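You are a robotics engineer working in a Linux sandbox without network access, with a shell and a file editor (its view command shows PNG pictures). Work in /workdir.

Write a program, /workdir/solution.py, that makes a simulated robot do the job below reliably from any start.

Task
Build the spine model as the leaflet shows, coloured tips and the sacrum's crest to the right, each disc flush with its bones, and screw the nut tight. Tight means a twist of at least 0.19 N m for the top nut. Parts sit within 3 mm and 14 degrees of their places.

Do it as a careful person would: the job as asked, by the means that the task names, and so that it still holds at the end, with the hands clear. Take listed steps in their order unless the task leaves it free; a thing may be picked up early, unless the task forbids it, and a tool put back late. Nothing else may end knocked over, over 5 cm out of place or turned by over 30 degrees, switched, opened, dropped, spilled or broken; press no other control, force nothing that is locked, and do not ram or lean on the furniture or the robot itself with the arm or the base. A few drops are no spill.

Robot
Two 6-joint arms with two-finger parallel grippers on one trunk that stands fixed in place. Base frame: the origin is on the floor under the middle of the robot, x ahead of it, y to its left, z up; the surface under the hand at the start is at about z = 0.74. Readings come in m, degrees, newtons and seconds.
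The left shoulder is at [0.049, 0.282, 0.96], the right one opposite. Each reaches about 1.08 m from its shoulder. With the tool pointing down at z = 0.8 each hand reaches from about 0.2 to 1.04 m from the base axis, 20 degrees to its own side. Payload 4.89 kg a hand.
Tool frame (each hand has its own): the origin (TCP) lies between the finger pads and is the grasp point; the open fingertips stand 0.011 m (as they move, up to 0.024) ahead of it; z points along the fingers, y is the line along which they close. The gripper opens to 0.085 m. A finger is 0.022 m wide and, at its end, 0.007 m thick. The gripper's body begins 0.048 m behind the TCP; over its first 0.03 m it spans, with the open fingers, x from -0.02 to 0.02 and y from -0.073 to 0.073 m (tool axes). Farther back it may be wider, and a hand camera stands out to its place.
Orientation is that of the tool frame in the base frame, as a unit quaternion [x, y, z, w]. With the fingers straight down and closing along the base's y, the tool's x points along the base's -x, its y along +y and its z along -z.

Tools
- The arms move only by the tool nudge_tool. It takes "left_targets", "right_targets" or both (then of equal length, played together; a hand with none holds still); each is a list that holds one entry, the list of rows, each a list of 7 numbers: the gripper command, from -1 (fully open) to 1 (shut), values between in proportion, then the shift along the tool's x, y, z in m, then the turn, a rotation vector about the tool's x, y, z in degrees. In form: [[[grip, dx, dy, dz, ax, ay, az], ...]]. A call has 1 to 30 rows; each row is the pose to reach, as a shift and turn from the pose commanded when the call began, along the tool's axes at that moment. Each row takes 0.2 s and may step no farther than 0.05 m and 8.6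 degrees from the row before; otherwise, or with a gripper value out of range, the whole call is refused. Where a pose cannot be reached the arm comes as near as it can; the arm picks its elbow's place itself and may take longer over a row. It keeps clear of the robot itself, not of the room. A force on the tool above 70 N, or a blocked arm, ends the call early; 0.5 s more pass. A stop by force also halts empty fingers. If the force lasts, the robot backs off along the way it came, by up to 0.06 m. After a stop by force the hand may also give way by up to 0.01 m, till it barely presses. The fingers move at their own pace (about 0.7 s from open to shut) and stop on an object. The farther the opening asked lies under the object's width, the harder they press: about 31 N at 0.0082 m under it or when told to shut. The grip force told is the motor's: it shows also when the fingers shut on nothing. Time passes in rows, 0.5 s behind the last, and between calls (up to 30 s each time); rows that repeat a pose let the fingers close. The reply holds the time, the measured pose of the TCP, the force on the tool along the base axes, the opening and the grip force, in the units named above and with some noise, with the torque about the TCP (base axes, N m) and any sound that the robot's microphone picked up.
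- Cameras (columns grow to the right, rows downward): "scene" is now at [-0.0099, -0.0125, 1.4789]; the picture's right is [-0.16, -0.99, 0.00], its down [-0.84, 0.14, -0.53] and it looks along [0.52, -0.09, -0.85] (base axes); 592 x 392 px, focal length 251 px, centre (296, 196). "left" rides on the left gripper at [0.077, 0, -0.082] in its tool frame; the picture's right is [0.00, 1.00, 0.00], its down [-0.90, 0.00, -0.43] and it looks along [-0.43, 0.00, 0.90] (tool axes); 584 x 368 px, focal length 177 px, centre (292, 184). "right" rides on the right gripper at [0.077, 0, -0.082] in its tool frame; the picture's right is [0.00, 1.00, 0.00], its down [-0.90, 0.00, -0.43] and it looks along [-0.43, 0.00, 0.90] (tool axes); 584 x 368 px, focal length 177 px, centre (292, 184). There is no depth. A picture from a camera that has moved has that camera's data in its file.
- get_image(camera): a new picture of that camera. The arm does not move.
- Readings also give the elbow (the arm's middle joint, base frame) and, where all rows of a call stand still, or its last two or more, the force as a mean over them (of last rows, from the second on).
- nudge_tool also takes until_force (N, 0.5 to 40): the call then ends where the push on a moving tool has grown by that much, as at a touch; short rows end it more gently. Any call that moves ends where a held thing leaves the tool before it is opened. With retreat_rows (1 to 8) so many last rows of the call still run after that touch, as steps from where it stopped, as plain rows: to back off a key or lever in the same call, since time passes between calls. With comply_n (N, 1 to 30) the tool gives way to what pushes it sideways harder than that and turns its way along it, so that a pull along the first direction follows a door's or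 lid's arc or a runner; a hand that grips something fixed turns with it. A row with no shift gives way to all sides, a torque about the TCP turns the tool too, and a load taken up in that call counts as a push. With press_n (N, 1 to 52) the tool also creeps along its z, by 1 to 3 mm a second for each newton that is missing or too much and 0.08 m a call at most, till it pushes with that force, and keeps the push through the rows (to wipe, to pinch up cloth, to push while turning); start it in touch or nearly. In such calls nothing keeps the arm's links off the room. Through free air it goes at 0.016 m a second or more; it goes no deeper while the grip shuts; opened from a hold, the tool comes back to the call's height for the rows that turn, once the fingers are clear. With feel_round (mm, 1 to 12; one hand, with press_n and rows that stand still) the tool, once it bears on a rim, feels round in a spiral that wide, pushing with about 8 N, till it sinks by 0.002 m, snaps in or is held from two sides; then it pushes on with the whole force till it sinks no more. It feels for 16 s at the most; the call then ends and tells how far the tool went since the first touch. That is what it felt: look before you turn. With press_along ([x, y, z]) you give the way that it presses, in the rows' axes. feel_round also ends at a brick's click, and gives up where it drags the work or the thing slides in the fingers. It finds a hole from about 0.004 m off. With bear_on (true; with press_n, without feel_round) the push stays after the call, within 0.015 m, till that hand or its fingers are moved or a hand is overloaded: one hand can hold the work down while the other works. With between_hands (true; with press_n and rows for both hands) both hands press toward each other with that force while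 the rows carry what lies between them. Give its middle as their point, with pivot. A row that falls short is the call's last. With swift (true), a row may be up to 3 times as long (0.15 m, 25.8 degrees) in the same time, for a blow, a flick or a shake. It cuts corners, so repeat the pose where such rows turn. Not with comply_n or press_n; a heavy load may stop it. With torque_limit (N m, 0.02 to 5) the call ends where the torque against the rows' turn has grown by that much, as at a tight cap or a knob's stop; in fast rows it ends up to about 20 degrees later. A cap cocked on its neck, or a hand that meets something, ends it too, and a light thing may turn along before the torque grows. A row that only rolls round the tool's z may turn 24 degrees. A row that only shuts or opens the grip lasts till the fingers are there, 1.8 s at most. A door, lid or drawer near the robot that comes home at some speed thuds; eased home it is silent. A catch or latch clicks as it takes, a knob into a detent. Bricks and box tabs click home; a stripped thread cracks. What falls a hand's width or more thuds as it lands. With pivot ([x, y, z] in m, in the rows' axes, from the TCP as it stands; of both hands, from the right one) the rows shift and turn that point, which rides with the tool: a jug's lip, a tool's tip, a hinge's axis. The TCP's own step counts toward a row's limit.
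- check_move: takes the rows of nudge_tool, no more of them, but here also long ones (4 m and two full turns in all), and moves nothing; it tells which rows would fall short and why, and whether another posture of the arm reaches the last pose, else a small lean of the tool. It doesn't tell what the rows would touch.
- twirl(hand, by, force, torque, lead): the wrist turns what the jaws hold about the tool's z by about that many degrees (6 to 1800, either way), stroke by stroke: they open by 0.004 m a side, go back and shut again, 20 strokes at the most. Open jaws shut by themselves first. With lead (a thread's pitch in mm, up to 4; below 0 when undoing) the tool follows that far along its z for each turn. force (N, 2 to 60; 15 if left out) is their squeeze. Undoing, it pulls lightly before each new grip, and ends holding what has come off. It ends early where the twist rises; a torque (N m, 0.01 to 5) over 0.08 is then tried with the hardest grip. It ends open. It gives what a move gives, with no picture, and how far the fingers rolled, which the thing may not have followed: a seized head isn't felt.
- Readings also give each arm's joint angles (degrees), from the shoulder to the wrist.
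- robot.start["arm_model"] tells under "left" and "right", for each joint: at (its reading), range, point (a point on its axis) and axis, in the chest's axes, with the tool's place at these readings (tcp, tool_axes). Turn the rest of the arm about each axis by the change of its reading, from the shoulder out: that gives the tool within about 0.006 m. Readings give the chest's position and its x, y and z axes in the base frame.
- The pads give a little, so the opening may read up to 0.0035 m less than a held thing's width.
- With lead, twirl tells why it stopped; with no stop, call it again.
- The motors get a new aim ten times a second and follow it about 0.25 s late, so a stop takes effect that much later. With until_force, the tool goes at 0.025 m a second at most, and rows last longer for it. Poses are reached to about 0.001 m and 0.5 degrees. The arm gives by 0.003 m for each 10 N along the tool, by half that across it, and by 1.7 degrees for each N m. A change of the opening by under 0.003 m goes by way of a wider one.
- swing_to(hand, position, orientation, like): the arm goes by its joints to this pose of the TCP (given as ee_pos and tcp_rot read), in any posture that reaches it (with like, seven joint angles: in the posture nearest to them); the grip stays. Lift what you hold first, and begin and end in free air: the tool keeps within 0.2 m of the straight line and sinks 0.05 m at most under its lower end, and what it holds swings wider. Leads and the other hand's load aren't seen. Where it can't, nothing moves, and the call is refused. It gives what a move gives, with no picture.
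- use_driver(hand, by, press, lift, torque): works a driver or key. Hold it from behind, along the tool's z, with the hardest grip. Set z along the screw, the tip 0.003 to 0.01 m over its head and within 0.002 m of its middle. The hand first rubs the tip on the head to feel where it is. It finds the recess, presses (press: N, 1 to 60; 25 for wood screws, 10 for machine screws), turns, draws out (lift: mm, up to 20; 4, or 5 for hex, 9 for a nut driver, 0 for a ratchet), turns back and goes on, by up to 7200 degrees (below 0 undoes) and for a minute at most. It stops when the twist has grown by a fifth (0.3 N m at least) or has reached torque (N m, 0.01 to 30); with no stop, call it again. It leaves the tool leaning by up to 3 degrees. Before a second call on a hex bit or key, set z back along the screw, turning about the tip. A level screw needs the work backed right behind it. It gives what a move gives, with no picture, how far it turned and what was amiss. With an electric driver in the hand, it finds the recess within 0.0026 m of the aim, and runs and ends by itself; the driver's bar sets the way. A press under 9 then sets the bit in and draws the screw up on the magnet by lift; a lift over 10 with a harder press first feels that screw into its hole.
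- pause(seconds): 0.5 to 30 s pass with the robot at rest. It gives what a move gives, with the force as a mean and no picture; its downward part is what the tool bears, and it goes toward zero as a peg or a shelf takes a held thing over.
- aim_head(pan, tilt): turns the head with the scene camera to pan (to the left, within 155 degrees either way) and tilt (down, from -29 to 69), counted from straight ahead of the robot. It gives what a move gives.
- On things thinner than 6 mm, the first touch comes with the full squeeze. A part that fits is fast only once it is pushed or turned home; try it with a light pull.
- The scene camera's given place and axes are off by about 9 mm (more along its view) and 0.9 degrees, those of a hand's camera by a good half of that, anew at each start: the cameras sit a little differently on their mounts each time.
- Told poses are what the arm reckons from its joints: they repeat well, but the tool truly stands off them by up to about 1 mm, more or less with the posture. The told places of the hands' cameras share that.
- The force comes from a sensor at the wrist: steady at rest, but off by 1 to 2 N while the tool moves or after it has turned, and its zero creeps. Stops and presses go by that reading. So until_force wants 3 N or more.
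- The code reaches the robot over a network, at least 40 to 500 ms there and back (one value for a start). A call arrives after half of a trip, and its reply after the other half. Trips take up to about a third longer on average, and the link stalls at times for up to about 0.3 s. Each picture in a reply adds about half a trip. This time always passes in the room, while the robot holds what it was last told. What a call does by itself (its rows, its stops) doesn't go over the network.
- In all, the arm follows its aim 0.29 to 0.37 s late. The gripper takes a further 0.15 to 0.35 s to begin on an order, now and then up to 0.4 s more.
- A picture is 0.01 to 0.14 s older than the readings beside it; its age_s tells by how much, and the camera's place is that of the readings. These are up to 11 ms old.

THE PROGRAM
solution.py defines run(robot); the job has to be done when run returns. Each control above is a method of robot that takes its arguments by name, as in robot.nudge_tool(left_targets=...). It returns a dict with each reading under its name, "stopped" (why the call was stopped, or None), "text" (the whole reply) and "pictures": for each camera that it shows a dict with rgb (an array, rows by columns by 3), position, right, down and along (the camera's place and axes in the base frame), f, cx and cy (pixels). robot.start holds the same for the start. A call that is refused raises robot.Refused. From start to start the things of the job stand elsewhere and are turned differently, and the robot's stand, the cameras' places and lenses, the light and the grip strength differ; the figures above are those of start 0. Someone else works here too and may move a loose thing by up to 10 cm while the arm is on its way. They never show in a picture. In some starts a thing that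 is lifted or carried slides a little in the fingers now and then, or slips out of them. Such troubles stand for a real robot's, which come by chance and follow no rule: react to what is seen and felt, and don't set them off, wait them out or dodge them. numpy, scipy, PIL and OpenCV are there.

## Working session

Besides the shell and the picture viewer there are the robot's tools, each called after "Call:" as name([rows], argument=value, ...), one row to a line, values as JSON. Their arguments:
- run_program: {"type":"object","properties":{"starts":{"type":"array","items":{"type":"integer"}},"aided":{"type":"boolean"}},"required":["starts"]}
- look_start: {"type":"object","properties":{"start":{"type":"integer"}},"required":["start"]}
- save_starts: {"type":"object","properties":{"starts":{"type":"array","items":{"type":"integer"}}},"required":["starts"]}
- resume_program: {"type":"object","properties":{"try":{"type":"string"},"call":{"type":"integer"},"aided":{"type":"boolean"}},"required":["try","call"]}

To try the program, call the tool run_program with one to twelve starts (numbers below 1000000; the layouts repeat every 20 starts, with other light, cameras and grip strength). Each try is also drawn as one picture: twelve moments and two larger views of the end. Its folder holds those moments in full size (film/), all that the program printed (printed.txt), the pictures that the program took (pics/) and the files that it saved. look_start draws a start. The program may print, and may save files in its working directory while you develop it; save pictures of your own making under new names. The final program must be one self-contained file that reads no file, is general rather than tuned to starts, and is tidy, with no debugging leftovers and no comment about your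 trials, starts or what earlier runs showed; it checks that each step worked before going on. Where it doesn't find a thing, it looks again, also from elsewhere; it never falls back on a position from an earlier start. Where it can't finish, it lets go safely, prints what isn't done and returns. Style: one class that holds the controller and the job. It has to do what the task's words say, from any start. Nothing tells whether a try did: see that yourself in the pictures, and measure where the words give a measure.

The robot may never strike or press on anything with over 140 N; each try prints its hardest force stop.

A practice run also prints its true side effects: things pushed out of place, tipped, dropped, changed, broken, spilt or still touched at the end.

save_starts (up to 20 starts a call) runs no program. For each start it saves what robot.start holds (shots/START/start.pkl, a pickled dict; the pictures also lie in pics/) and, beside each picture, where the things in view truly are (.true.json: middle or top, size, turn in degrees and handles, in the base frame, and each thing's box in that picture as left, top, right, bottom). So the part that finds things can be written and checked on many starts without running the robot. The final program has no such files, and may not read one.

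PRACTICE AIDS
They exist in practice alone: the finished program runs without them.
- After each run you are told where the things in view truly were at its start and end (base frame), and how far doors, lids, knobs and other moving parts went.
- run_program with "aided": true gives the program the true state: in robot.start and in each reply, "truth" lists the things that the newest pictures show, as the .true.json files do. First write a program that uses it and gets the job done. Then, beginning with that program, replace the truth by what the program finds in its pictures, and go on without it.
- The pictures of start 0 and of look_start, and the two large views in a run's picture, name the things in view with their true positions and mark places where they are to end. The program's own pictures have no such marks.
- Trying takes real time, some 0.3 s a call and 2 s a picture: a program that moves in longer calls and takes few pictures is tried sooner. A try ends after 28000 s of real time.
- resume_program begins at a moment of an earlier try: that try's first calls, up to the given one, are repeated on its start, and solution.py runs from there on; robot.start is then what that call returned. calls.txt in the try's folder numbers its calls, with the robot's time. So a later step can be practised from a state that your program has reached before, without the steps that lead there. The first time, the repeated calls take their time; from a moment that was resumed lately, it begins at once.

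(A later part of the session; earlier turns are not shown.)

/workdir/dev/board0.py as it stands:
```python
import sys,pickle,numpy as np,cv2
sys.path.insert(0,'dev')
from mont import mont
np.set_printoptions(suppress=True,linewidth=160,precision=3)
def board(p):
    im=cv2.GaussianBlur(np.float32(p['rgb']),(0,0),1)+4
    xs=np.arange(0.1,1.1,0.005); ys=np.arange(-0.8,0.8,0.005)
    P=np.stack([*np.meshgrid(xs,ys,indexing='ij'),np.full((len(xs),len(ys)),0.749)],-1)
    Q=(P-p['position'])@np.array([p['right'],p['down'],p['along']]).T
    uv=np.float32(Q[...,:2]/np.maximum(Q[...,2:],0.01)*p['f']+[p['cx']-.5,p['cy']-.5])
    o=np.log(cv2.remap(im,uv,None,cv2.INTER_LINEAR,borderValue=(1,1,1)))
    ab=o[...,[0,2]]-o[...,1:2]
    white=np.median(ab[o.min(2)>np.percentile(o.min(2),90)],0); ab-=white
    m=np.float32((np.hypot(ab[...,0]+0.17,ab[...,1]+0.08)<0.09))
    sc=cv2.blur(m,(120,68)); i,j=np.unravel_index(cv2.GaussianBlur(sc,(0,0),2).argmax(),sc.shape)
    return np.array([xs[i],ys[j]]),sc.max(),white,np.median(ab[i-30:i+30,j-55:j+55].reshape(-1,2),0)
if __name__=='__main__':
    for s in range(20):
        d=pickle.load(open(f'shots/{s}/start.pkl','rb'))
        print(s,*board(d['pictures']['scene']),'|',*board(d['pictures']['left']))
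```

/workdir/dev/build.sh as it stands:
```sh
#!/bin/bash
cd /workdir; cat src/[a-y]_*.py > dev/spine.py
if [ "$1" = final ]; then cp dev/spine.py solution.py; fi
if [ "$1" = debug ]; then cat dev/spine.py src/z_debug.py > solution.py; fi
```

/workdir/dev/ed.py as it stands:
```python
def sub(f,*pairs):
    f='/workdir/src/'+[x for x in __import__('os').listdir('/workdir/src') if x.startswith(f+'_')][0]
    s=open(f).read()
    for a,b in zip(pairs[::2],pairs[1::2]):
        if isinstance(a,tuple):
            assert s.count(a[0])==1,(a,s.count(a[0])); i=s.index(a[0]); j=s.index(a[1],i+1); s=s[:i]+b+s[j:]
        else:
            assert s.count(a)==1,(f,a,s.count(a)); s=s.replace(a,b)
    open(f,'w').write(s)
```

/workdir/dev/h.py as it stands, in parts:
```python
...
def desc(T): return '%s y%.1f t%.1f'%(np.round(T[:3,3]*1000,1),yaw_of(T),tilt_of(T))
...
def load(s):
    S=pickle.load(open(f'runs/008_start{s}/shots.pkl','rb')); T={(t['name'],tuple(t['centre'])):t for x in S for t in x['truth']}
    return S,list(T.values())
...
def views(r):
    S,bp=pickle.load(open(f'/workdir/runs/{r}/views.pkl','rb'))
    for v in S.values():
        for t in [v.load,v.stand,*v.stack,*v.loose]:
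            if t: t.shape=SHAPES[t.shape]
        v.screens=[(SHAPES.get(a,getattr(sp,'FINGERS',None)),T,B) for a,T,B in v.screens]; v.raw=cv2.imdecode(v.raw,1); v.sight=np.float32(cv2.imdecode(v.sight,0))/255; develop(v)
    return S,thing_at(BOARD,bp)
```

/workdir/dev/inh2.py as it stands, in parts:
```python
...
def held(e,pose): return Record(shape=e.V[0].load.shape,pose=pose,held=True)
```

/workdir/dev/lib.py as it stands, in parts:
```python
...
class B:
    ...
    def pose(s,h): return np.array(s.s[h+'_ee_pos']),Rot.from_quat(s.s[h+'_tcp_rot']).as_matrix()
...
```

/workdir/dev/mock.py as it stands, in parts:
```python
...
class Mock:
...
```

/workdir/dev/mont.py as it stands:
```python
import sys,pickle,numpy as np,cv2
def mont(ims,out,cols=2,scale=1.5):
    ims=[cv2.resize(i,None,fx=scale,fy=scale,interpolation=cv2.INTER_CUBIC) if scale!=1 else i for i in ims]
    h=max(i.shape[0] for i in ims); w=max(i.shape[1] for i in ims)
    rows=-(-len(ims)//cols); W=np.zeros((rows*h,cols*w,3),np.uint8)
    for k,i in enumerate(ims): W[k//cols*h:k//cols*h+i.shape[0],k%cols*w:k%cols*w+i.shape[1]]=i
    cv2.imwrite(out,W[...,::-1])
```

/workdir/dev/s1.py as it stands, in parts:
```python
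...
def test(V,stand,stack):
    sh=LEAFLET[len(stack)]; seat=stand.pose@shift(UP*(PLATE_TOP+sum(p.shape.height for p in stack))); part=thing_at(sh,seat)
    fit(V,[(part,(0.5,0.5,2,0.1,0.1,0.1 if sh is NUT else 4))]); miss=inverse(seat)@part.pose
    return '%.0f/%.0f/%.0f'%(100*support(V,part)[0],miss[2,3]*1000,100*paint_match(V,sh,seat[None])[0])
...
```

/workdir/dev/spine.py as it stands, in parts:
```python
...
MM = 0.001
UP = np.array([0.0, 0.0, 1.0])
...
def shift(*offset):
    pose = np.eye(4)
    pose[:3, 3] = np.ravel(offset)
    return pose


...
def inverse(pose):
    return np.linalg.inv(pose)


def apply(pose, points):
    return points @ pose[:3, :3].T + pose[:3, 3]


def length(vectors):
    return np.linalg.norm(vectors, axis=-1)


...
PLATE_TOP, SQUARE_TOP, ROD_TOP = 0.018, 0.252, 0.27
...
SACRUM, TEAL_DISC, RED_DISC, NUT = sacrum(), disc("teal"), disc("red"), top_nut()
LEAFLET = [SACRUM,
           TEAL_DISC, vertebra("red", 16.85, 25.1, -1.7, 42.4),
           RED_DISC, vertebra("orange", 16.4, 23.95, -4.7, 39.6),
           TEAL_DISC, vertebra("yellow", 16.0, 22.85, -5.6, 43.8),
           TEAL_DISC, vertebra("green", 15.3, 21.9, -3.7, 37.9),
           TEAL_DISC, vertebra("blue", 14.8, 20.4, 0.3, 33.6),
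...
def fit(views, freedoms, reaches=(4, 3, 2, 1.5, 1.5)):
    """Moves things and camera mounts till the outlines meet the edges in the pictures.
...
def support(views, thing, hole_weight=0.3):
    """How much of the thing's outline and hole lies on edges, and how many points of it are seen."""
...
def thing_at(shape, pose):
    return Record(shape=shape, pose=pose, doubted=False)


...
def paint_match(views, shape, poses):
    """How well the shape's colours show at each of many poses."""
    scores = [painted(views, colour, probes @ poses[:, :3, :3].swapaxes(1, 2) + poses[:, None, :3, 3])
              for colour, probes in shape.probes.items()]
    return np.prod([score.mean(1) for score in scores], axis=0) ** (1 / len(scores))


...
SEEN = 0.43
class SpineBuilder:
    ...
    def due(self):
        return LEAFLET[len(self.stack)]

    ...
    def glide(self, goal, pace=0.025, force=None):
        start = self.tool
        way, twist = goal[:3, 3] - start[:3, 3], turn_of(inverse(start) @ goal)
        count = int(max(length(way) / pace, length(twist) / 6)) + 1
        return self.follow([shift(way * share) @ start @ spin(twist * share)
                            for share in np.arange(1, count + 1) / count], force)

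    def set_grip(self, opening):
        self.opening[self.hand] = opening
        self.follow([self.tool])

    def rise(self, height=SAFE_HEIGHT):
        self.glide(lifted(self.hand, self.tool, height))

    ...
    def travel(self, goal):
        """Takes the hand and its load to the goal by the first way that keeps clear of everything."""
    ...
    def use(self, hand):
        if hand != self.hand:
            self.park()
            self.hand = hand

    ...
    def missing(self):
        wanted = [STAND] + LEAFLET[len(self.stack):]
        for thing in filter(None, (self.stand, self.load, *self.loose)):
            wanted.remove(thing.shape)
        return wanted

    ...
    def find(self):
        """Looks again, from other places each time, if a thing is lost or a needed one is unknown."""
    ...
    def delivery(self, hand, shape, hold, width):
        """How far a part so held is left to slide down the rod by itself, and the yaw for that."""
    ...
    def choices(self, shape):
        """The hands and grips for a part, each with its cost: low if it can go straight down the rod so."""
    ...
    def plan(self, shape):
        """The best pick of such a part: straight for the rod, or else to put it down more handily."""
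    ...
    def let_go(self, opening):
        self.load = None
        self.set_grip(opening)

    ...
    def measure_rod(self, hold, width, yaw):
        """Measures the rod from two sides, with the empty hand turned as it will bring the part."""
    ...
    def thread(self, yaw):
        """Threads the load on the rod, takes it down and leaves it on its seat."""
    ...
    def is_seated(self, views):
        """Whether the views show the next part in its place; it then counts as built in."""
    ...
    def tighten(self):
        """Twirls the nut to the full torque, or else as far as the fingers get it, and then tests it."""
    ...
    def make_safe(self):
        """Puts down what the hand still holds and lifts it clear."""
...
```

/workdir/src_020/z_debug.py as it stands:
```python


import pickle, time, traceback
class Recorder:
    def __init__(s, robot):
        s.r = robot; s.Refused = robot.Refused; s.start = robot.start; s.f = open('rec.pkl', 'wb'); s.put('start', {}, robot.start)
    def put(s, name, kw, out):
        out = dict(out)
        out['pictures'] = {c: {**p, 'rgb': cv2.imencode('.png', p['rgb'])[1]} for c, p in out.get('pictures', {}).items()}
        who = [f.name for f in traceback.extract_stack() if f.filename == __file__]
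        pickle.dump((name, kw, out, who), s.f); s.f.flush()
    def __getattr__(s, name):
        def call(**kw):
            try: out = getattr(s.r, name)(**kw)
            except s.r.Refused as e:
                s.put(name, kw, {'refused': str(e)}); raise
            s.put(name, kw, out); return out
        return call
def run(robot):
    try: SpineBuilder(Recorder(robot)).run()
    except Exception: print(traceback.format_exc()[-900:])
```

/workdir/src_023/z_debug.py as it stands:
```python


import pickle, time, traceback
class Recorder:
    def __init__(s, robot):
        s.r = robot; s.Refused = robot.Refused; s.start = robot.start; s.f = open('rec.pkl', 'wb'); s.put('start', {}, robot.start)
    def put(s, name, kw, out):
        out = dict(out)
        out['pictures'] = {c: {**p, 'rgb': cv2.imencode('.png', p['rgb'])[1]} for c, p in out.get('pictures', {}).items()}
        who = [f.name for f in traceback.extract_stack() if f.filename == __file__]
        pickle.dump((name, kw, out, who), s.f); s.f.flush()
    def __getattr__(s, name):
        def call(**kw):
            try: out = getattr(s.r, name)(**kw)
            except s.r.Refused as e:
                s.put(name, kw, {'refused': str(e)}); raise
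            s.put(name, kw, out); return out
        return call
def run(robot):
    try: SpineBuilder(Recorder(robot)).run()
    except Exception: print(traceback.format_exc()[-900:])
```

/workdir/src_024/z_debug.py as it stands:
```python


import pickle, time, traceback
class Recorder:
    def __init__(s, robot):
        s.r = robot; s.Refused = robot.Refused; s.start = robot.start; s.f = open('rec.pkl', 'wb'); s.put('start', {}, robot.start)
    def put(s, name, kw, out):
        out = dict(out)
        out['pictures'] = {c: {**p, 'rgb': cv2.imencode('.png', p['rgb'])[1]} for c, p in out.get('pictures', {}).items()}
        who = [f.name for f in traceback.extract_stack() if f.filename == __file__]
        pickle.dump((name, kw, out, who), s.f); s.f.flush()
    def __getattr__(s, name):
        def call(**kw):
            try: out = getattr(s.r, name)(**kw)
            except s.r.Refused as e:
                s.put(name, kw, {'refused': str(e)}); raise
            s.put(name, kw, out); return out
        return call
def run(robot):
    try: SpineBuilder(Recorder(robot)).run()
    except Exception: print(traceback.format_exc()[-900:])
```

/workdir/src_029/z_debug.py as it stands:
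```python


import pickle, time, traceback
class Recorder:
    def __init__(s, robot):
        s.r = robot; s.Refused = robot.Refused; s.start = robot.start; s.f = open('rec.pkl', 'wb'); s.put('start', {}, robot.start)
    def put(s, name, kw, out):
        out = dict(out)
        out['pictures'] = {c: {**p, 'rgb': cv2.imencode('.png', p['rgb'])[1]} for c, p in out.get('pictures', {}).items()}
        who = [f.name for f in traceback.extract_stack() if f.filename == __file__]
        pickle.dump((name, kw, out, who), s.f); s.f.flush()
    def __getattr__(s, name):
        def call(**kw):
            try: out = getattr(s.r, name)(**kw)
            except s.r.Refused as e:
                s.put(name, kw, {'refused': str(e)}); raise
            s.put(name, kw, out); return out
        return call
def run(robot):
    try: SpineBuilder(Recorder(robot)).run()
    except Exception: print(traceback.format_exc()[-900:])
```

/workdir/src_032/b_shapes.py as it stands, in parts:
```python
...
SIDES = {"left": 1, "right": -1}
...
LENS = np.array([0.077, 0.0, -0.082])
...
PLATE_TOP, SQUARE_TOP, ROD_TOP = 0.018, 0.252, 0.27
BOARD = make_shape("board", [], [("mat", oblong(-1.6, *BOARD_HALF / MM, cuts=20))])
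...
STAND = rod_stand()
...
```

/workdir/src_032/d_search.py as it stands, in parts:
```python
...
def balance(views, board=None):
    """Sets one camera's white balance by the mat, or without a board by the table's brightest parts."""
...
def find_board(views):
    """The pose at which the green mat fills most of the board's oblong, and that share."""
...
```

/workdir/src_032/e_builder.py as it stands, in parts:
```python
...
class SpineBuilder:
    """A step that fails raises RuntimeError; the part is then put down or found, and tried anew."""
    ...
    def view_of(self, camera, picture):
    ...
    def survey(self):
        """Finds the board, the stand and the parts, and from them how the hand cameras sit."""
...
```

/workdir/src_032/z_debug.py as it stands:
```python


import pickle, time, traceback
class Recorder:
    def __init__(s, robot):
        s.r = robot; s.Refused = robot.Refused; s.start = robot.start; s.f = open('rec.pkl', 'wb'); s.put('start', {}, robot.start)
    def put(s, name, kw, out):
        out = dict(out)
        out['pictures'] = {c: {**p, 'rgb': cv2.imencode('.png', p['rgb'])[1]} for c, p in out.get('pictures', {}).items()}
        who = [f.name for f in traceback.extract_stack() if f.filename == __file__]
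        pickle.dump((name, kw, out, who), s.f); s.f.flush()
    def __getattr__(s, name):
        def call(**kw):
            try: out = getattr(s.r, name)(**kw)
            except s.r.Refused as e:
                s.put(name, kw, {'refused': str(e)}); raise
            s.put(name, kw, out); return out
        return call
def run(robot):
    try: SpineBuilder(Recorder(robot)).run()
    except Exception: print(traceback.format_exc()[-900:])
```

View /workdir/pics/n416.png

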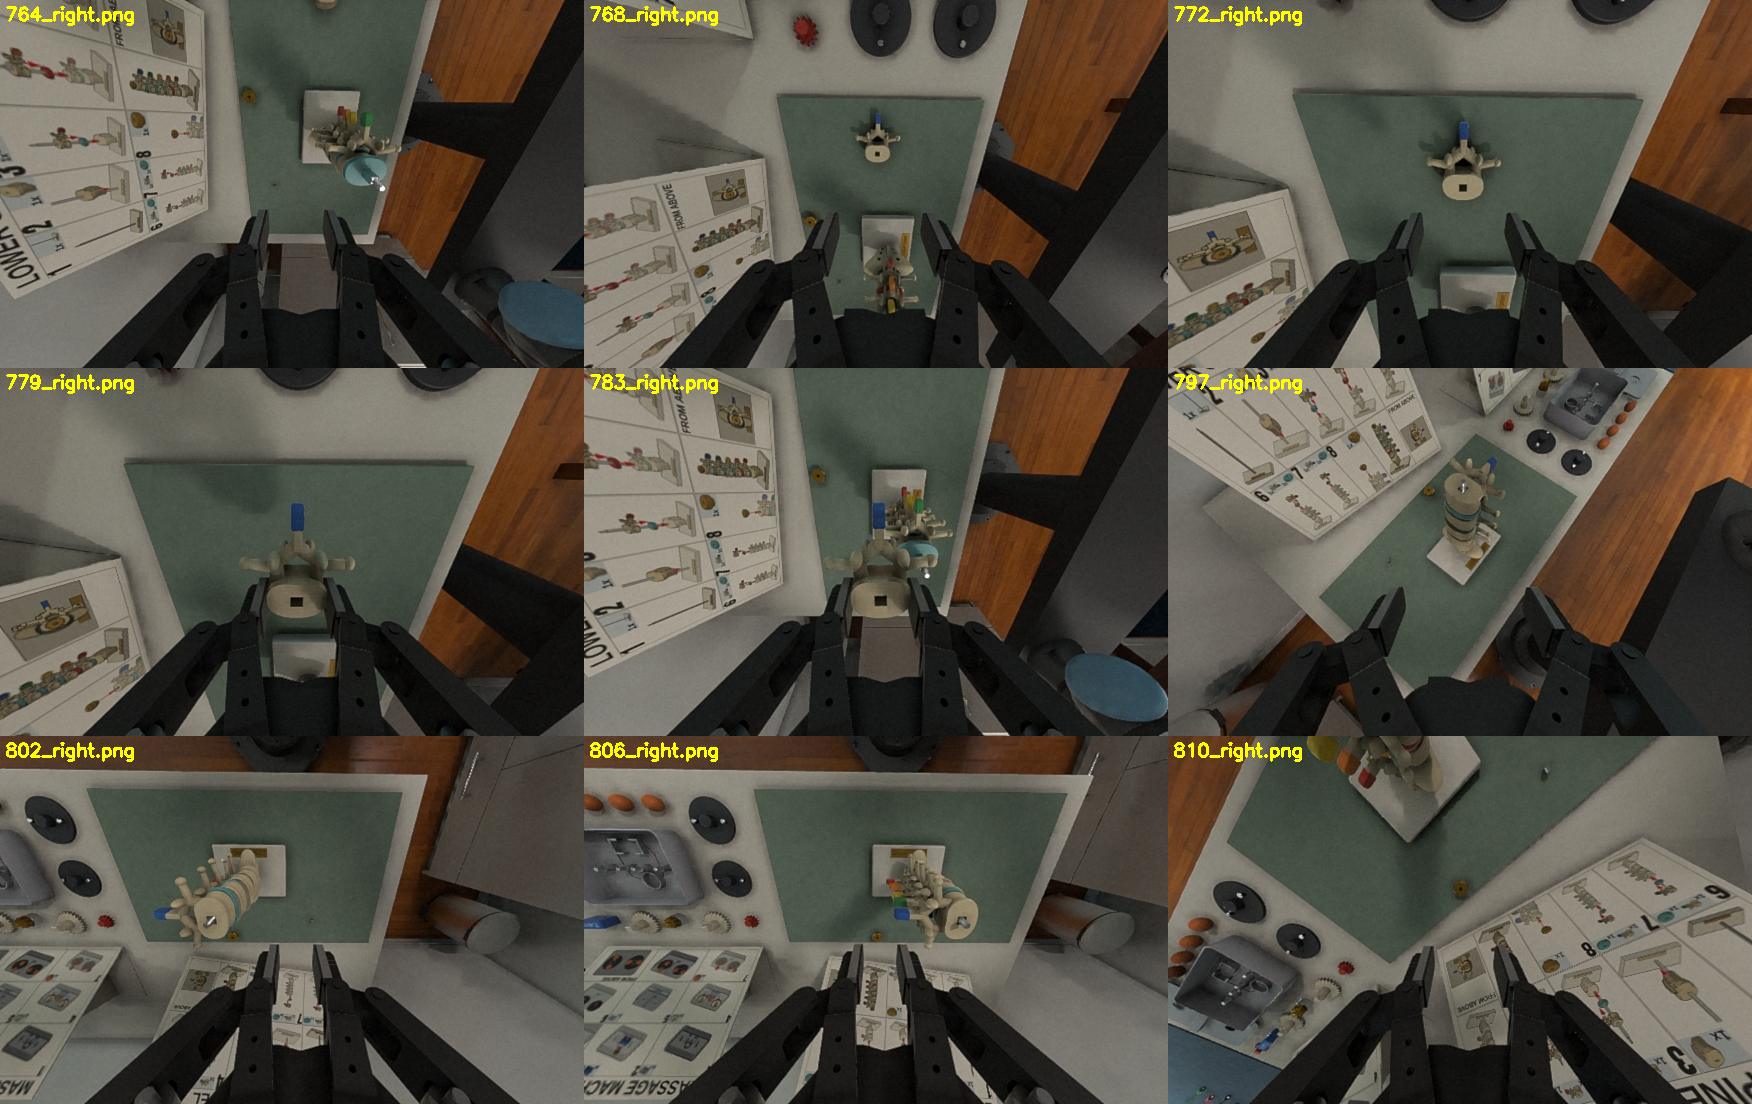

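```bash
cd /workdir && python - <<'E'
import cv2,glob,numpy as np
F=sorted(glob.glob('runs/032_start416/pics/*.png'),key=lambda f:int(f.split('/')[-1].split('_')[0]))
F=[f for f in F if int(f.split('/')[-1].split('_')[0])>=825][:16]
ims=[]
for f in F:
    im=cv2.imread(f); cv2.putText(im,f.split('/')[-1],(5,20),0,.6,(0,255,255),2); ims.append(im)
cv2.imwrite('pics/n416b.png',cv2.resize(np.vstack([np.hstack(ims[i:i+4]) for i in (0,4,8,12)]),None,fx=.8,fy=.8,interpolation=cv2.INTER_AREA))
E
```

```text
(no output)
```

View /workdir/pics/n416b.png

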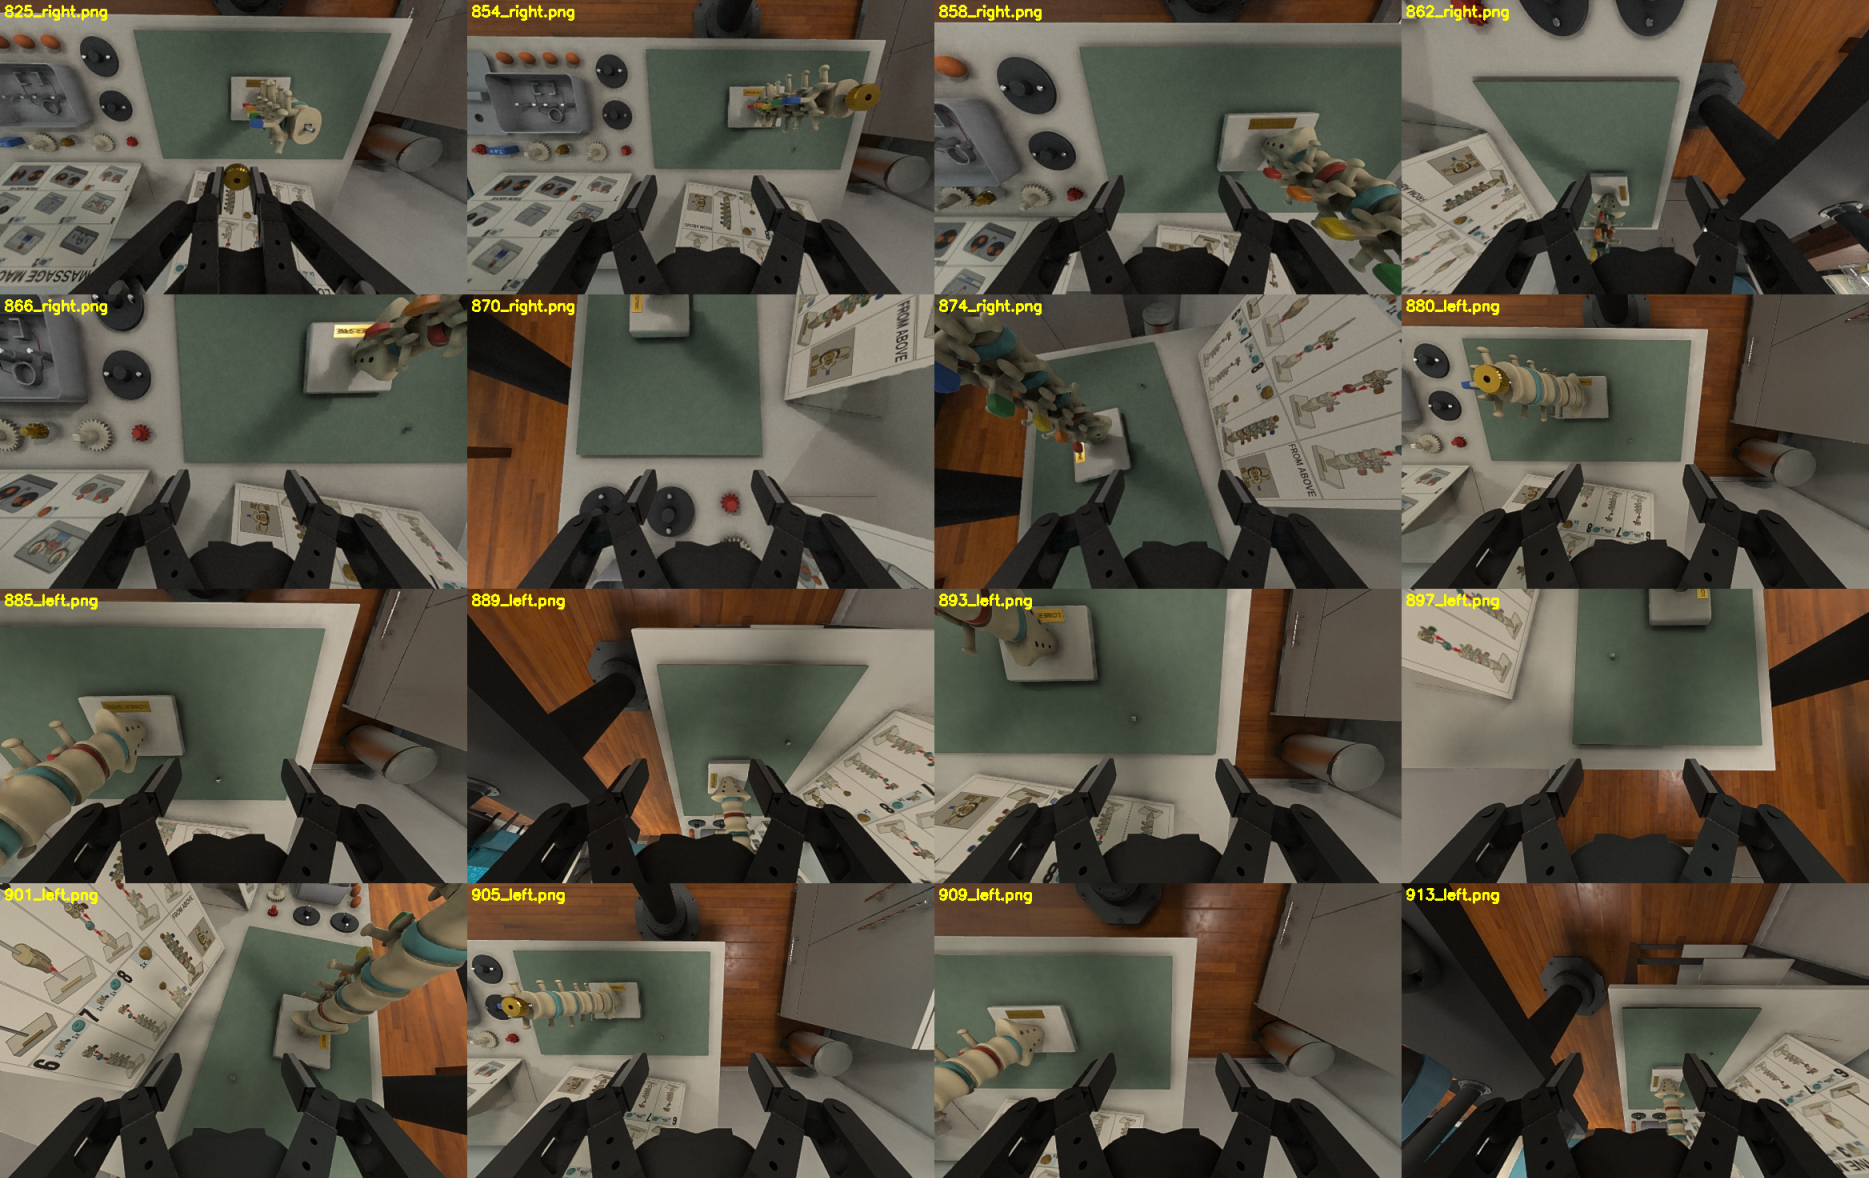

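```bash
cd /workdir/dev && export OMP_NUM_THREADS=1 && stat -c '%y %n' ../runs/032_*/printed.txt | cut -c12-19,36- && cat > e18.py <<'E'
from ed import sub
sub('e',
'''    def check_seat(self):
        """Draws the hand back and looks, from up to three sides, whether the part is in its place."""
        top = apply(self.stand.pose @ self.seat(0), UP * self.due.height)
        heading = np.degrees(np.arctan2(self.tool[0, 1], -self.tool[1, 1]))
        self.rise(max(self.tool[2, 3], top[2]) + 0.04)
''',
'''    def is_on_thread(self, views):
        """Whether the views show the nut upright on the rod, at any height of its thread."""
        for height in (6 * MM, 0):
            nut = thing_at(NUT, self.stand.pose @ self.seat(0) @ shift(UP * height))
            fit(views, [(nut, (1, 1, 2, 0.1, 0.1, 0.1))])
            if min(support(views, nut, hole_weight=0)[0], paint_match(views, NUT, nut.pose[None])[0]) > SEEN:
                return True
        return False

    def seat_shows(self, test):
        """Draws the hand back and looks at the next seat, from up to three sides, till the test holds."""
        top = apply(self.stand.pose @ self.seat(0), UP * self.due.height)
        heading = np.degrees(np.arctan2(self.tool[0, 1], -self.tool[1, 1]))
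        self.rise(max(self.tool[2, 3], top[2]) + 0.04)
''',
'''            if self.is_seated(views):
                return
        raise RuntimeError(f"the {self.due.name} is not seen on its seat")
''',
'''            if test(views):
                return True
        return False

    def check_seat(self):
        if not self.seat_shows(self.is_seated):
            raise RuntimeError(f"the {self.due.name} is not seen on its seat")
''',
'''        self.let_go(nut.width + 0.008)
        tight = self.tighten()
''',
'''        self.screw_down()

    def regain_nut(self):
        """Whether a nut that has left the fingers is seen on the thread, and they have shut on it there."""
        if not self.stand or self.missing() != [NUT] or not self.seat_shows(self.is_on_thread):
            return False
        hand, grasp, _ = min(self.choices(NUT), key=lambda choice: (choice[2], choice[0] != self.hand))
        yaw = self.delivery(hand, NUT, grasp.tool, grasp.width)[1]
        self.use(hand)
        self.measure_rod(grasp.tool, grasp.width + 0.02, yaw)
        tool = self.stand.pose @ self.seat(yaw) @ shift(UP * 4 * MM) @ grasp.tool
        self.travel(shift(UP * 0.04) @ tool)
        if self.glide(tool, 0.003, force=5):
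            raise RuntimeError("the hand met something on its way down to the top nut")
        self.set_grip(grasp.width - 0.01)
        if abs(self.width - grasp.width) < 0.005:
            return True
        self.make_safe()
        return False

    def screw_down(self):
        """Runs down and tightens the nut that the fingers hold on the thread."""
        self.let_go(self.width + 0.008)
        tight = self.tighten()
''',
'''        self.find()
        pick = self.plan(self.due)
''',
'''        if self.due is NUT and self.regain_nut():
            self.screw_down()
            return
        self.find()
        pick = self.plan(self.due)
''')
E
python e18.py && ./build.sh && awk 'length>110' spine.py; cat > onthread.py <<'E'
from h import *
import glob
def scores(vs,stand):
    out=[]
    seat=shift(UP*(PLATE_TOP+sum(s.height for s in LEAFLET[:-1])))
    for h in (6*MM,0):
        nut=thing_at(NUT,stand@seat@shift(UP*h)); fit(vs,[(nut,(1,1,2,.1,.1,.1))])
        out.append('%.2f/%.2f z%.1f'%(support(vs,nut,hole_weight=0)[0],paint_match(vs,NUT,nut.pose[None])[0],(inverse(stand@seat)@nut.pose)[2,3]*1000))
    return out
if __name__=='__main__':
  for f in sorted(glob.glob('/workdir/runs/0[12]*/views.pkl'))[8:]:
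    r=f.split('/')[-2]; S,b=views(r)
    for c,v in S.items():
        if 'check_seat' in v.who and len(v.stack)>=10: print(r,c,'nut' if len(v.stack)==11 else '---',scores([v],v.stand.pose))
E
timeout 200 python onthread.py
```

```text
14:44:04 ../runs/032_start400/printed.txt
14:49:11 ../runs/032_start402/printed.txt
14:51:09 ../runs/032_start404/printed.txt
14:49:34 ../runs/032_start405/printed.txt
14:53:08 ../runs/032_start406/printed.txt
14:47:15 ../runs/032_start408/printed.txt
14:55:08 ../runs/032_start409/printed.txt
14:48:19 ../runs/032_start412/printed.txt
14:43:17 ../runs/032_start413/printed.txt
17:30:10 ../runs/032_start416/printed.txt
14:45:54 ../runs/032_start417/printed.txt
14:43:39 ../runs/032_start419/printed.txt
019_start1 701 --- ['0.15/0.02 z5.1', '0.17/0.01 z0.1']
019_start1 745 nut ['0.36/0.59 z5.6', '0.79/0.74 z-1.7']
019_start10 549 --- ['0.12/0.01 z5.4', '0.03/0.01 z-0.1']
019_start10 603 nut ['0.28/0.66 z6.2', '0.86/0.73 z-1.7']
019_start11 668 --- ['0.14/0.01 z5.5', '0.10/0.01 z0.1']
019_start11 719 nut ['0.41/0.65 z6.3', '0.87/0.72 z-0.4']
019_start17 566 --- ['0.13/0.01 z6.8', '0.10/0.01 z0.4']
019_start17 607 nut ['0.22/0.00 z5.5', '0.61/0.13 z-0.5']
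019_start19 763 --- ['0.16/0.00 z7.1', '0.09/0.00 z1.2']
019_start19 880 nut ['0.57/0.72 z2.8', '0.95/0.73 z-0.3']
019_start5 567 --- ['0.14/0.01 z5.0', '0.10/0.01 z-0.8']
019_start5 609 nut ['0.34/0.70 z5.7', '0.81/0.74 z0.3']
019_start8 511 --- ['0.13/0.01 z5.9', '0.16/0.01 z1.2']
019_start8 551 nut ['0.36/0.62 z5.8', '0.82/0.74 z-0.2']
020_start101 731 --- ['0.14/0.01 z4.9', '0.14/0.01 z1.4']
020_start101 772 nut ['0.37/0.11 z5.9', '0.65/0.37 z-1.3']
020_start103 790 --- ['0.16/0.01 z5.5', '0.18/0.01 z1.2']
020_start103 832 nut ['0.59/0.75 z2.5', '0.78/0.74 z-0.8']
020_start105 525 --- ['0.07/0.00 z5.8', '0.05/0.00 z-0.3']
020_start105 652 nut ['0.33/0.62 z5.7', '0.76/0.74 z-0.1']
020_start109 609 --- ['0.14/0.01 z5.7', '0.16/0.01 z0.7']
020_start109 651 nut ['0.28/0.69 z4.1', '0.77/0.76 z-1.5']
```

```bash
cd /workdir/dev && export OMP_NUM_THREADS=1 && cat > st416.py <<'E'
from h import *
import glob,json
from onthread import scores
D='/workdir/runs/032_start416/pics/'
F=sorted(glob.glob(D+'*.png'),key=lambda f:int(f.split('/')[-1].split('_')[0]))[3:]
C=shift(LENS); C[:3,:3]=np.array([[0,1,0],[-.9029,0,-.43],[-.43,0,.9029]]).T
st={}
for h in SIDES: st.update({h+'_ee_pos':[0,0,0],h+'_tcp_rot':[0,1,0,0],h+'_grip_width':.085})
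b=SpineBuilder(Record(start=st))
def V(f):
    cam=f.split('_')[-1][:-4]; p=json.load(open(f[:-3]+'json')); p['rgb']=cv2.imread(f)[...,::-1].copy()
    if cam in SIDES:
        T=shift(p['position']); T[:3,:3]=np.c_[p['right'],p['down'],p['along']]; T=T@inverse(C)
        st[cam+'_ee_pos']=T[:3,3]; st[cam+'_tcp_rot']=Rotation.from_matrix(T[:3,:3]).as_quat(); b.hand=cam
    return b.view_of(cam,p)
print([f.split('/')[-1] for f in F[:15]])
def locate():
    v=V(F[0]); balance([v]); b.board=thing_at(BOARD,find_board([v])[1])
def rnd():
    vs=[]
    for f in F[1:13]:
        vs.append(V(f))
        if b.mounts[b.hand].gain is None: balance(vs[-1:],b.board)
    return vs
b.rise=b.park=lambda:0; b.locate_board=locate; b.look_round=rnd
b.survey(); print(desc(b.stand.pose),len(b.loose))
pickle.dump(dict(mounts={k:(m.pose.tolist(),np.array(m.gain).tolist()) for k,m in b.mounts.items()},board=b.board.pose.tolist(),stand=b.stand.pose.tolist(),fixtures=[np.round(f,4).tolist() for f in b.fixtures]),open('st416.pkl','wb'))
b.loose=[]
for s in LEAFLET[:-1]:
    p=thing_at(s,b.stand.pose@b.seat(0)); p.seat=b.seat(0); b.stack.append(p)
for n in (797,802,806,854,880,905):
    v=V(glob.glob(D+'%d_*.png'%n)[0]); print(n,scores([v],b.stand.pose),b.is_on_thread([v]))
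print(b.missing()==[NUT])
for b.hand in SIDES:
    t=time.time(); hand,grasp,c=min(b.choices(NUT),key=lambda choice:(choice[2],choice[0]!=b.hand)); print(hand,grasp.kind,c,b.delivery(hand,NUT,grasp.tool,grasp.width),time.time()-t)
E
timeout 300 python st416.py
```

```text
['008_scene.png', '014_right.png', '019_right.png', '024_right.png', '029_right.png', '034_right.png', '038_right.png', '045_left.png', '050_left.png', '055_left.png', '060_left.png', '065_left.png', '070_left.png', '077_left.png', '081_left.png']
[564.4 -12.4 749.7] y-90.0 t0.0 12
797 ['0.12/0.00 z5.9', '0.11/0.00 z0.7'] False
802 ['0.13/0.00 z6.6', '0.13/0.00 z1.5'] False
806 ['0.14/0.00 z6.4', '0.11/0.00 z0.8'] False
854 ['0.87/0.73 z5.8', '0.24/0.59 z0.6'] True
880 ['0.82/0.75 z5.6', '0.45/0.75 z2.6'] True
905 ['0.73/0.74 z5.1', '0.36/0.69 z1.6'] True
True
left (25.6, 0, 0) 0.0 (0, 270) 1.1823923587799072
right (25.6, 0, 0) 0.0 (0, 270) 1.2159357070922852
```

```bash
cd /workdir/dev && export OMP_NUM_THREADS=1 && cat >> st416.py <<'E'
for pair in ((854,880),(854,905),(854,),(880,)):
    vs=[V(glob.glob(D+'%d_*.png'%n)[0]) for n in pair]
    s=thing_at(STAND,b.stand.pose); fit(vs,[(s,(3,3,.1,.1,.1,.5))],(6,4,3,2,1.5,1.5))
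    n=thing_at(NUT,b.stand.pose@b.seat(0)@shift(UP*.006)); fit(vs,[(n,(2,2,2,.1,.1,.1))])
    print(pair,'stand',np.round(apply(s.pose,UP*SQUARE_TOP)*1000,1),'%.2f'%support(vs,s)[0],'nut',desc(n.pose))
vs=[V(glob.glob(D+'%d_*.png'%n)[0]) for n in (802,806)]
s=thing_at(STAND,b.stand.pose); fit(vs,[(s,(3,3,.1,.1,.1,.5))],(6,4,3,2,1.5,1.5)); print('before',np.round(apply(s.pose,UP*SQUARE_TOP)*1000,1))
E
timeout 300 python st416.py | tail -5
```

```text
(854, 880) stand [ 562.4  -11.4 1001.7] 0.62 nut [ 562.7  -11.8 1013. ] y-90.0 t0.0
(854, 905) stand [ 562.1  -11.5 1001.7] 0.56 nut [ 562.8  -11.9 1013.1] y-90.0 t0.0
(854,) stand [ 564.1  -11.  1001.7] 0.62 nut [ 562.8  -12.3 1013.4] y-90.0 t0.0
(880,) stand [ 562.4  -11.4 1001.7] 0.62 nut [ 562.9  -11.  1013.8] y-90.0 t0.0
before [ 563.9  -12.5 1001.7]
```

```bash
cd /workdir/dev && export OMP_NUM_THREADS=1 && cat > e19.py <<'E'
from ed import sub
sub('e',
'''            if min(support(views, nut, hole_weight=0)[0], paint_match(views, NUT, nut.pose[None])[0]) > SEEN:
''','''            if support(views, nut, hole_weight=0)[0] > SEEN:
''',
'''        """Draws the hand back and looks at the next seat, from up to three sides, till the test holds."""
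''','''        """Looks at the next part's seat, from up to three sides, till the views pass the test."""
''',
'''        self.rise(max(self.tool[2, 3], top[2]) + 0.04)
''','',
'''    def check_seat(self):
''','''    def check_seat(self):
        """Draws the hand back and looks whether the part is in its place."""
        top = (self.stand.pose @ self.seat(0))[2, 3] + self.due.height
        self.rise(max(self.tool[2, 3], top) + 0.04)
''')
E
python e19.py && ./build.sh && awk 'length>110' spine.py; python - <<'E'
import pickle
S=pickle.load(open('st416.pkl','rb'))
src=open('spine.py').read()+open('../src/z_debug.py').read()+'''
S=%r
def survey(self):
    for k,(p,g) in S['mounts'].items(): self.mounts[k].pose=np.array(p); self.mounts[k].gain=np.array(g)
    self.board=thing_at(BOARD,np.array(S['board'])); self.board.views=[]; self.stand=thing_at(STAND,np.array(S['stand'])); self.fixtures=[np.array(f) for f in S['fixtures']]
    for s in LEAFLET[:-1]:
        p=thing_at(s,self.stand.pose@self.seat(0)); p.seat=self.seat(0); self.stack.append(p)
    self.opening['right']=0; print('width',self.width,self.tool[:3,3]); self.make_safe()
def find(self): raise LookupError('would search')
SpineBuilder.survey=survey; SpineBuilder.find=find
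'''%S
open('../solution.py','w').write(src)
E
cat > mocknut.py <<'E'
from mock import *
m=Mock(3,3); done=[]
def hook(s,h):
    if s.held and s.held[1].shape is NUT and not done:
        q=(inverse(s.stand.pose)@s.held[1].pose)[:3,3]
        if length(q[:2])<.002 and q[2]<.269:
            done.append(1); s.held[1].pose=s.stand.pose@shift(0,0,s.top+.006); s.held=None; s.w[h]=0.001; return True
m.hook=hook; t=time.time(); sp.run(m); print(m.log,done,time.time()-t)
E
timeout 400 python mocknut.py
```

```text
Trying again: the top nut has left the fingers.
The spine model is built and its nut is tight.
['Lsac:48/1', '(put)', 'Ltea:48/0', 'Rred:51/1', 'Rred:48/0', 'Lora:25/17', 'Ltea:48/0', 'Ryel:48/1', 'Ltea:48/1', 'Lgre:0/6', 'Ltea:48/1', 'Rblu:25/1', 'Rtop:0/6'] [1] 50.9297399520874
```

Call:
resume_program(try="032_start416", call=791)

```text
start 416: the program ran to its end; ended at 1531 s after 38 calls; force stops 0; side effects: none; picture: runs/033_start416/film.png
truly, at the start (base frame, m): model sacrum middle [0.668, 0.102, 0.779], turned -13.0 degrees; spinal disc middle [0.458, 0.069, 0.754], turned -174.0 degrees; red-tipped vertebra middle [0.431, -0.054, 0.764], turned -9.0 degrees; spinal disc middle [0.624, -0.163, 0.754], turned 76.0 degrees; orange-tipped vertebra middle [0.608, 0.231, 0.764], turned 179.0 degrees; spinal disc middle [0.505, -0.232, 0.754], turned 90.0 degrees; yellow-tipped vertebra middle [0.713, -0.235, 0.764], turned -176.0 degrees; spinal disc middle [0.575, 0.116, 0.754], turned -51.0 degrees; green-tipped vertebra middle [0.492, 0.225, 0.764], turned 79.0 degrees; spinal disc middle [0.745, 0.151, 0.754], turned 73.0 degrees; blue-tipped vertebra middle [0.59, -0.264, 0.764], turned -90.0 degrees; top nut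 middle [0.73, -0.087, 0.756], turned -13.0 degrees; idler gear middle [0.695, -0.41, 0.75], turned -90.0 degrees; kneading disc middle [0.588, -0.425, 0.751], turned -90.0 degrees; drive gear middle [0.7, -0.5, 0.761], turned -90.0 degrees; kneading disc middle [0.47, -0.425, 0.751], turned -90.0 degrees
truly, at the end (base frame, m): model sacrum middle [0.563, -0.02, 0.797], turned -89.0 degrees; spinal disc middle [0.563, -0.011, 0.832], turned -89.0 degrees; red-tipped vertebra middle [0.564, -0.033, 0.852], turned -89.0 degrees; spinal disc middle [0.563, -0.012, 0.867], turned -86.0 degrees; orange-tipped vertebra middle [0.564, -0.03, 0.888], turned -89.0 degrees; spinal disc middle [0.563, -0.012, 0.903], turned 92.0 degrees; yellow-tipped vertebra middle [0.565, -0.029, 0.924], turned -85.0 degrees; spinal disc middle [0.563, -0.012, 0.975], turned 92.0 degrees; green-tipped vertebra middle [0.563, -0.032, 0.96], turned -90.0 degrees; spinal disc middle [0.563, -0.012, 0.939], turned -89.0 degrees; blue-tipped vertebra middle [0.564, -0.035, 0.996], turned -89.0 degrees; top nut middle [0.563, -0.012, 1.014], turned -112.0 degrees; massage knob middle [0.441, -0.64, 0.753], turned 90.0 degrees; massage knob middle [0.441, -0.58, 0.753], turned 90.0 degrees; machine housing middle [0.561, -0.61, 0.765], turned -90.0 degrees; massage knob middle [0.441, -0.52, 0.753], turned 90.0 degrees
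width 0.0 [ 0.5622 -0.0127  1.0514]
The spine model is built and its nut is tight.
```

```bash
cd /workdir/dev && export OMP_NUM_THREADS=1 && timeout 60 python replay.py 033_start416 | cut -c1-190; cd .. && dev/build.sh final && cp solution.py dev/final_034.py && cp -r src src_034 && python -m py_compile solution.py && awk 'length>110' solution.py | wc -l; grep -n -i -E "truth|pickle|open\(|imwrite|debug|Recorder|trial|start [0-9]" solution.py; diff dev/final_032.py solution.py
```

```text
0 1281.7 l  [ 528.7  580.1 1149.3] F [-1.8, -1.2, -3.5] w 0.0851 stopped in row 2 (right hand): the force on the tool changed by as much as was asked; the commanded pose now l  
25 1482.0 r screw_down>tighten [ 563.8  -12.4 1038.2] F [0.6, 0.8, -2.0] w 0.0389 it turns too hard, or the strokes slip, at about 0.22 N m  388.0
27 1514.6 r screw_down>tighten [ 563.2  -11.8 1038.1] F [-1.7, -1.6, 2.3] w 0.0389 the twist at the wrist rose to the torque asked for  131.0
0
1487,1488c1487,1497
<     def check_seat(self):
<         """Draws the hand back and looks, from up to three sides, whether the part is in its place."""
---
>     def is_on_thread(self, views):
>         """Whether the views show the nut upright on the rod, at any height of its thread."""
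>         for height in (6 * MM, 0):
>             nut = thing_at(NUT, self.stand.pose @ self.seat(0) @ shift(UP * height))
>             fit(views, [(nut, (1, 1, 2, 0.1, 0.1, 0.1))])
>             if support(views, nut, hole_weight=0)[0] > SEEN:
>                 return True
>         return False
> 
>     def seat_shows(self, test):
>         """Looks at the next part's seat, from up to three sides, till the views pass the test."""
1491d1499
<         self.rise(max(self.tool[2, 3], top[2]) + 0.04)
1497,1499c1505,1514
<             if self.is_seated(views):
<                 return
<         raise RuntimeError(f"the {self.due.name} is not seen on its seat")
---
>             if test(views):
>                 return True
>         return False
> 
>     def check_seat(self):
>         """Draws the hand back and looks whether the part is in its place."""
>         top = (self.stand.pose @ self.seat(0))[2, 3] + self.due.height
>         self.rise(max(self.tool[2, 3], top) + 0.04)
>         if not self.seat_shows(self.is_seated):
>             raise RuntimeError(f"the {self.due.name} is not seen on its seat")
1509c1524,1546
<         self.let_go(nut.width + 0.008)
---
>         self.screw_down()
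> 
>     def regain_nut(self):
>         """Whether a nut that has left the fingers is seen on the thread, and they have shut on it there."""
>         if not self.stand or self.missing() != [NUT] or not self.seat_shows(self.is_on_thread):
>             return False
>         hand, grasp, _ = min(self.choices(NUT), key=lambda choice: (choice[2], choice[0] != self.hand))
>         yaw = self.delivery(hand, NUT, grasp.tool, grasp.width)[1]
>         self.use(hand)
>         self.measure_rod(grasp.tool, grasp.width + 0.02, yaw)
>         tool = self.stand.pose @ self.seat(yaw) @ shift(UP * 4 * MM) @ grasp.tool
>         self.travel(shift(UP * 0.04) @ tool)
>         if self.glide(tool, 0.003, force=5):
>             raise RuntimeError("the hand met something on its way down to the top nut")
>         self.set_grip(grasp.width - 0.01)
>         if abs(self.width - grasp.width) < 0.005:
>             return True
>         self.make_safe()
>         return False
> 
>     def screw_down(self):
>         """Runs down and tightens the nut that the fingers hold on the thread."""
>         self.let_go(self.width + 0.008)
1546a1584,1586
>         if self.due is NUT and self.regain_nut():
>             self.screw_down()
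>             return
```

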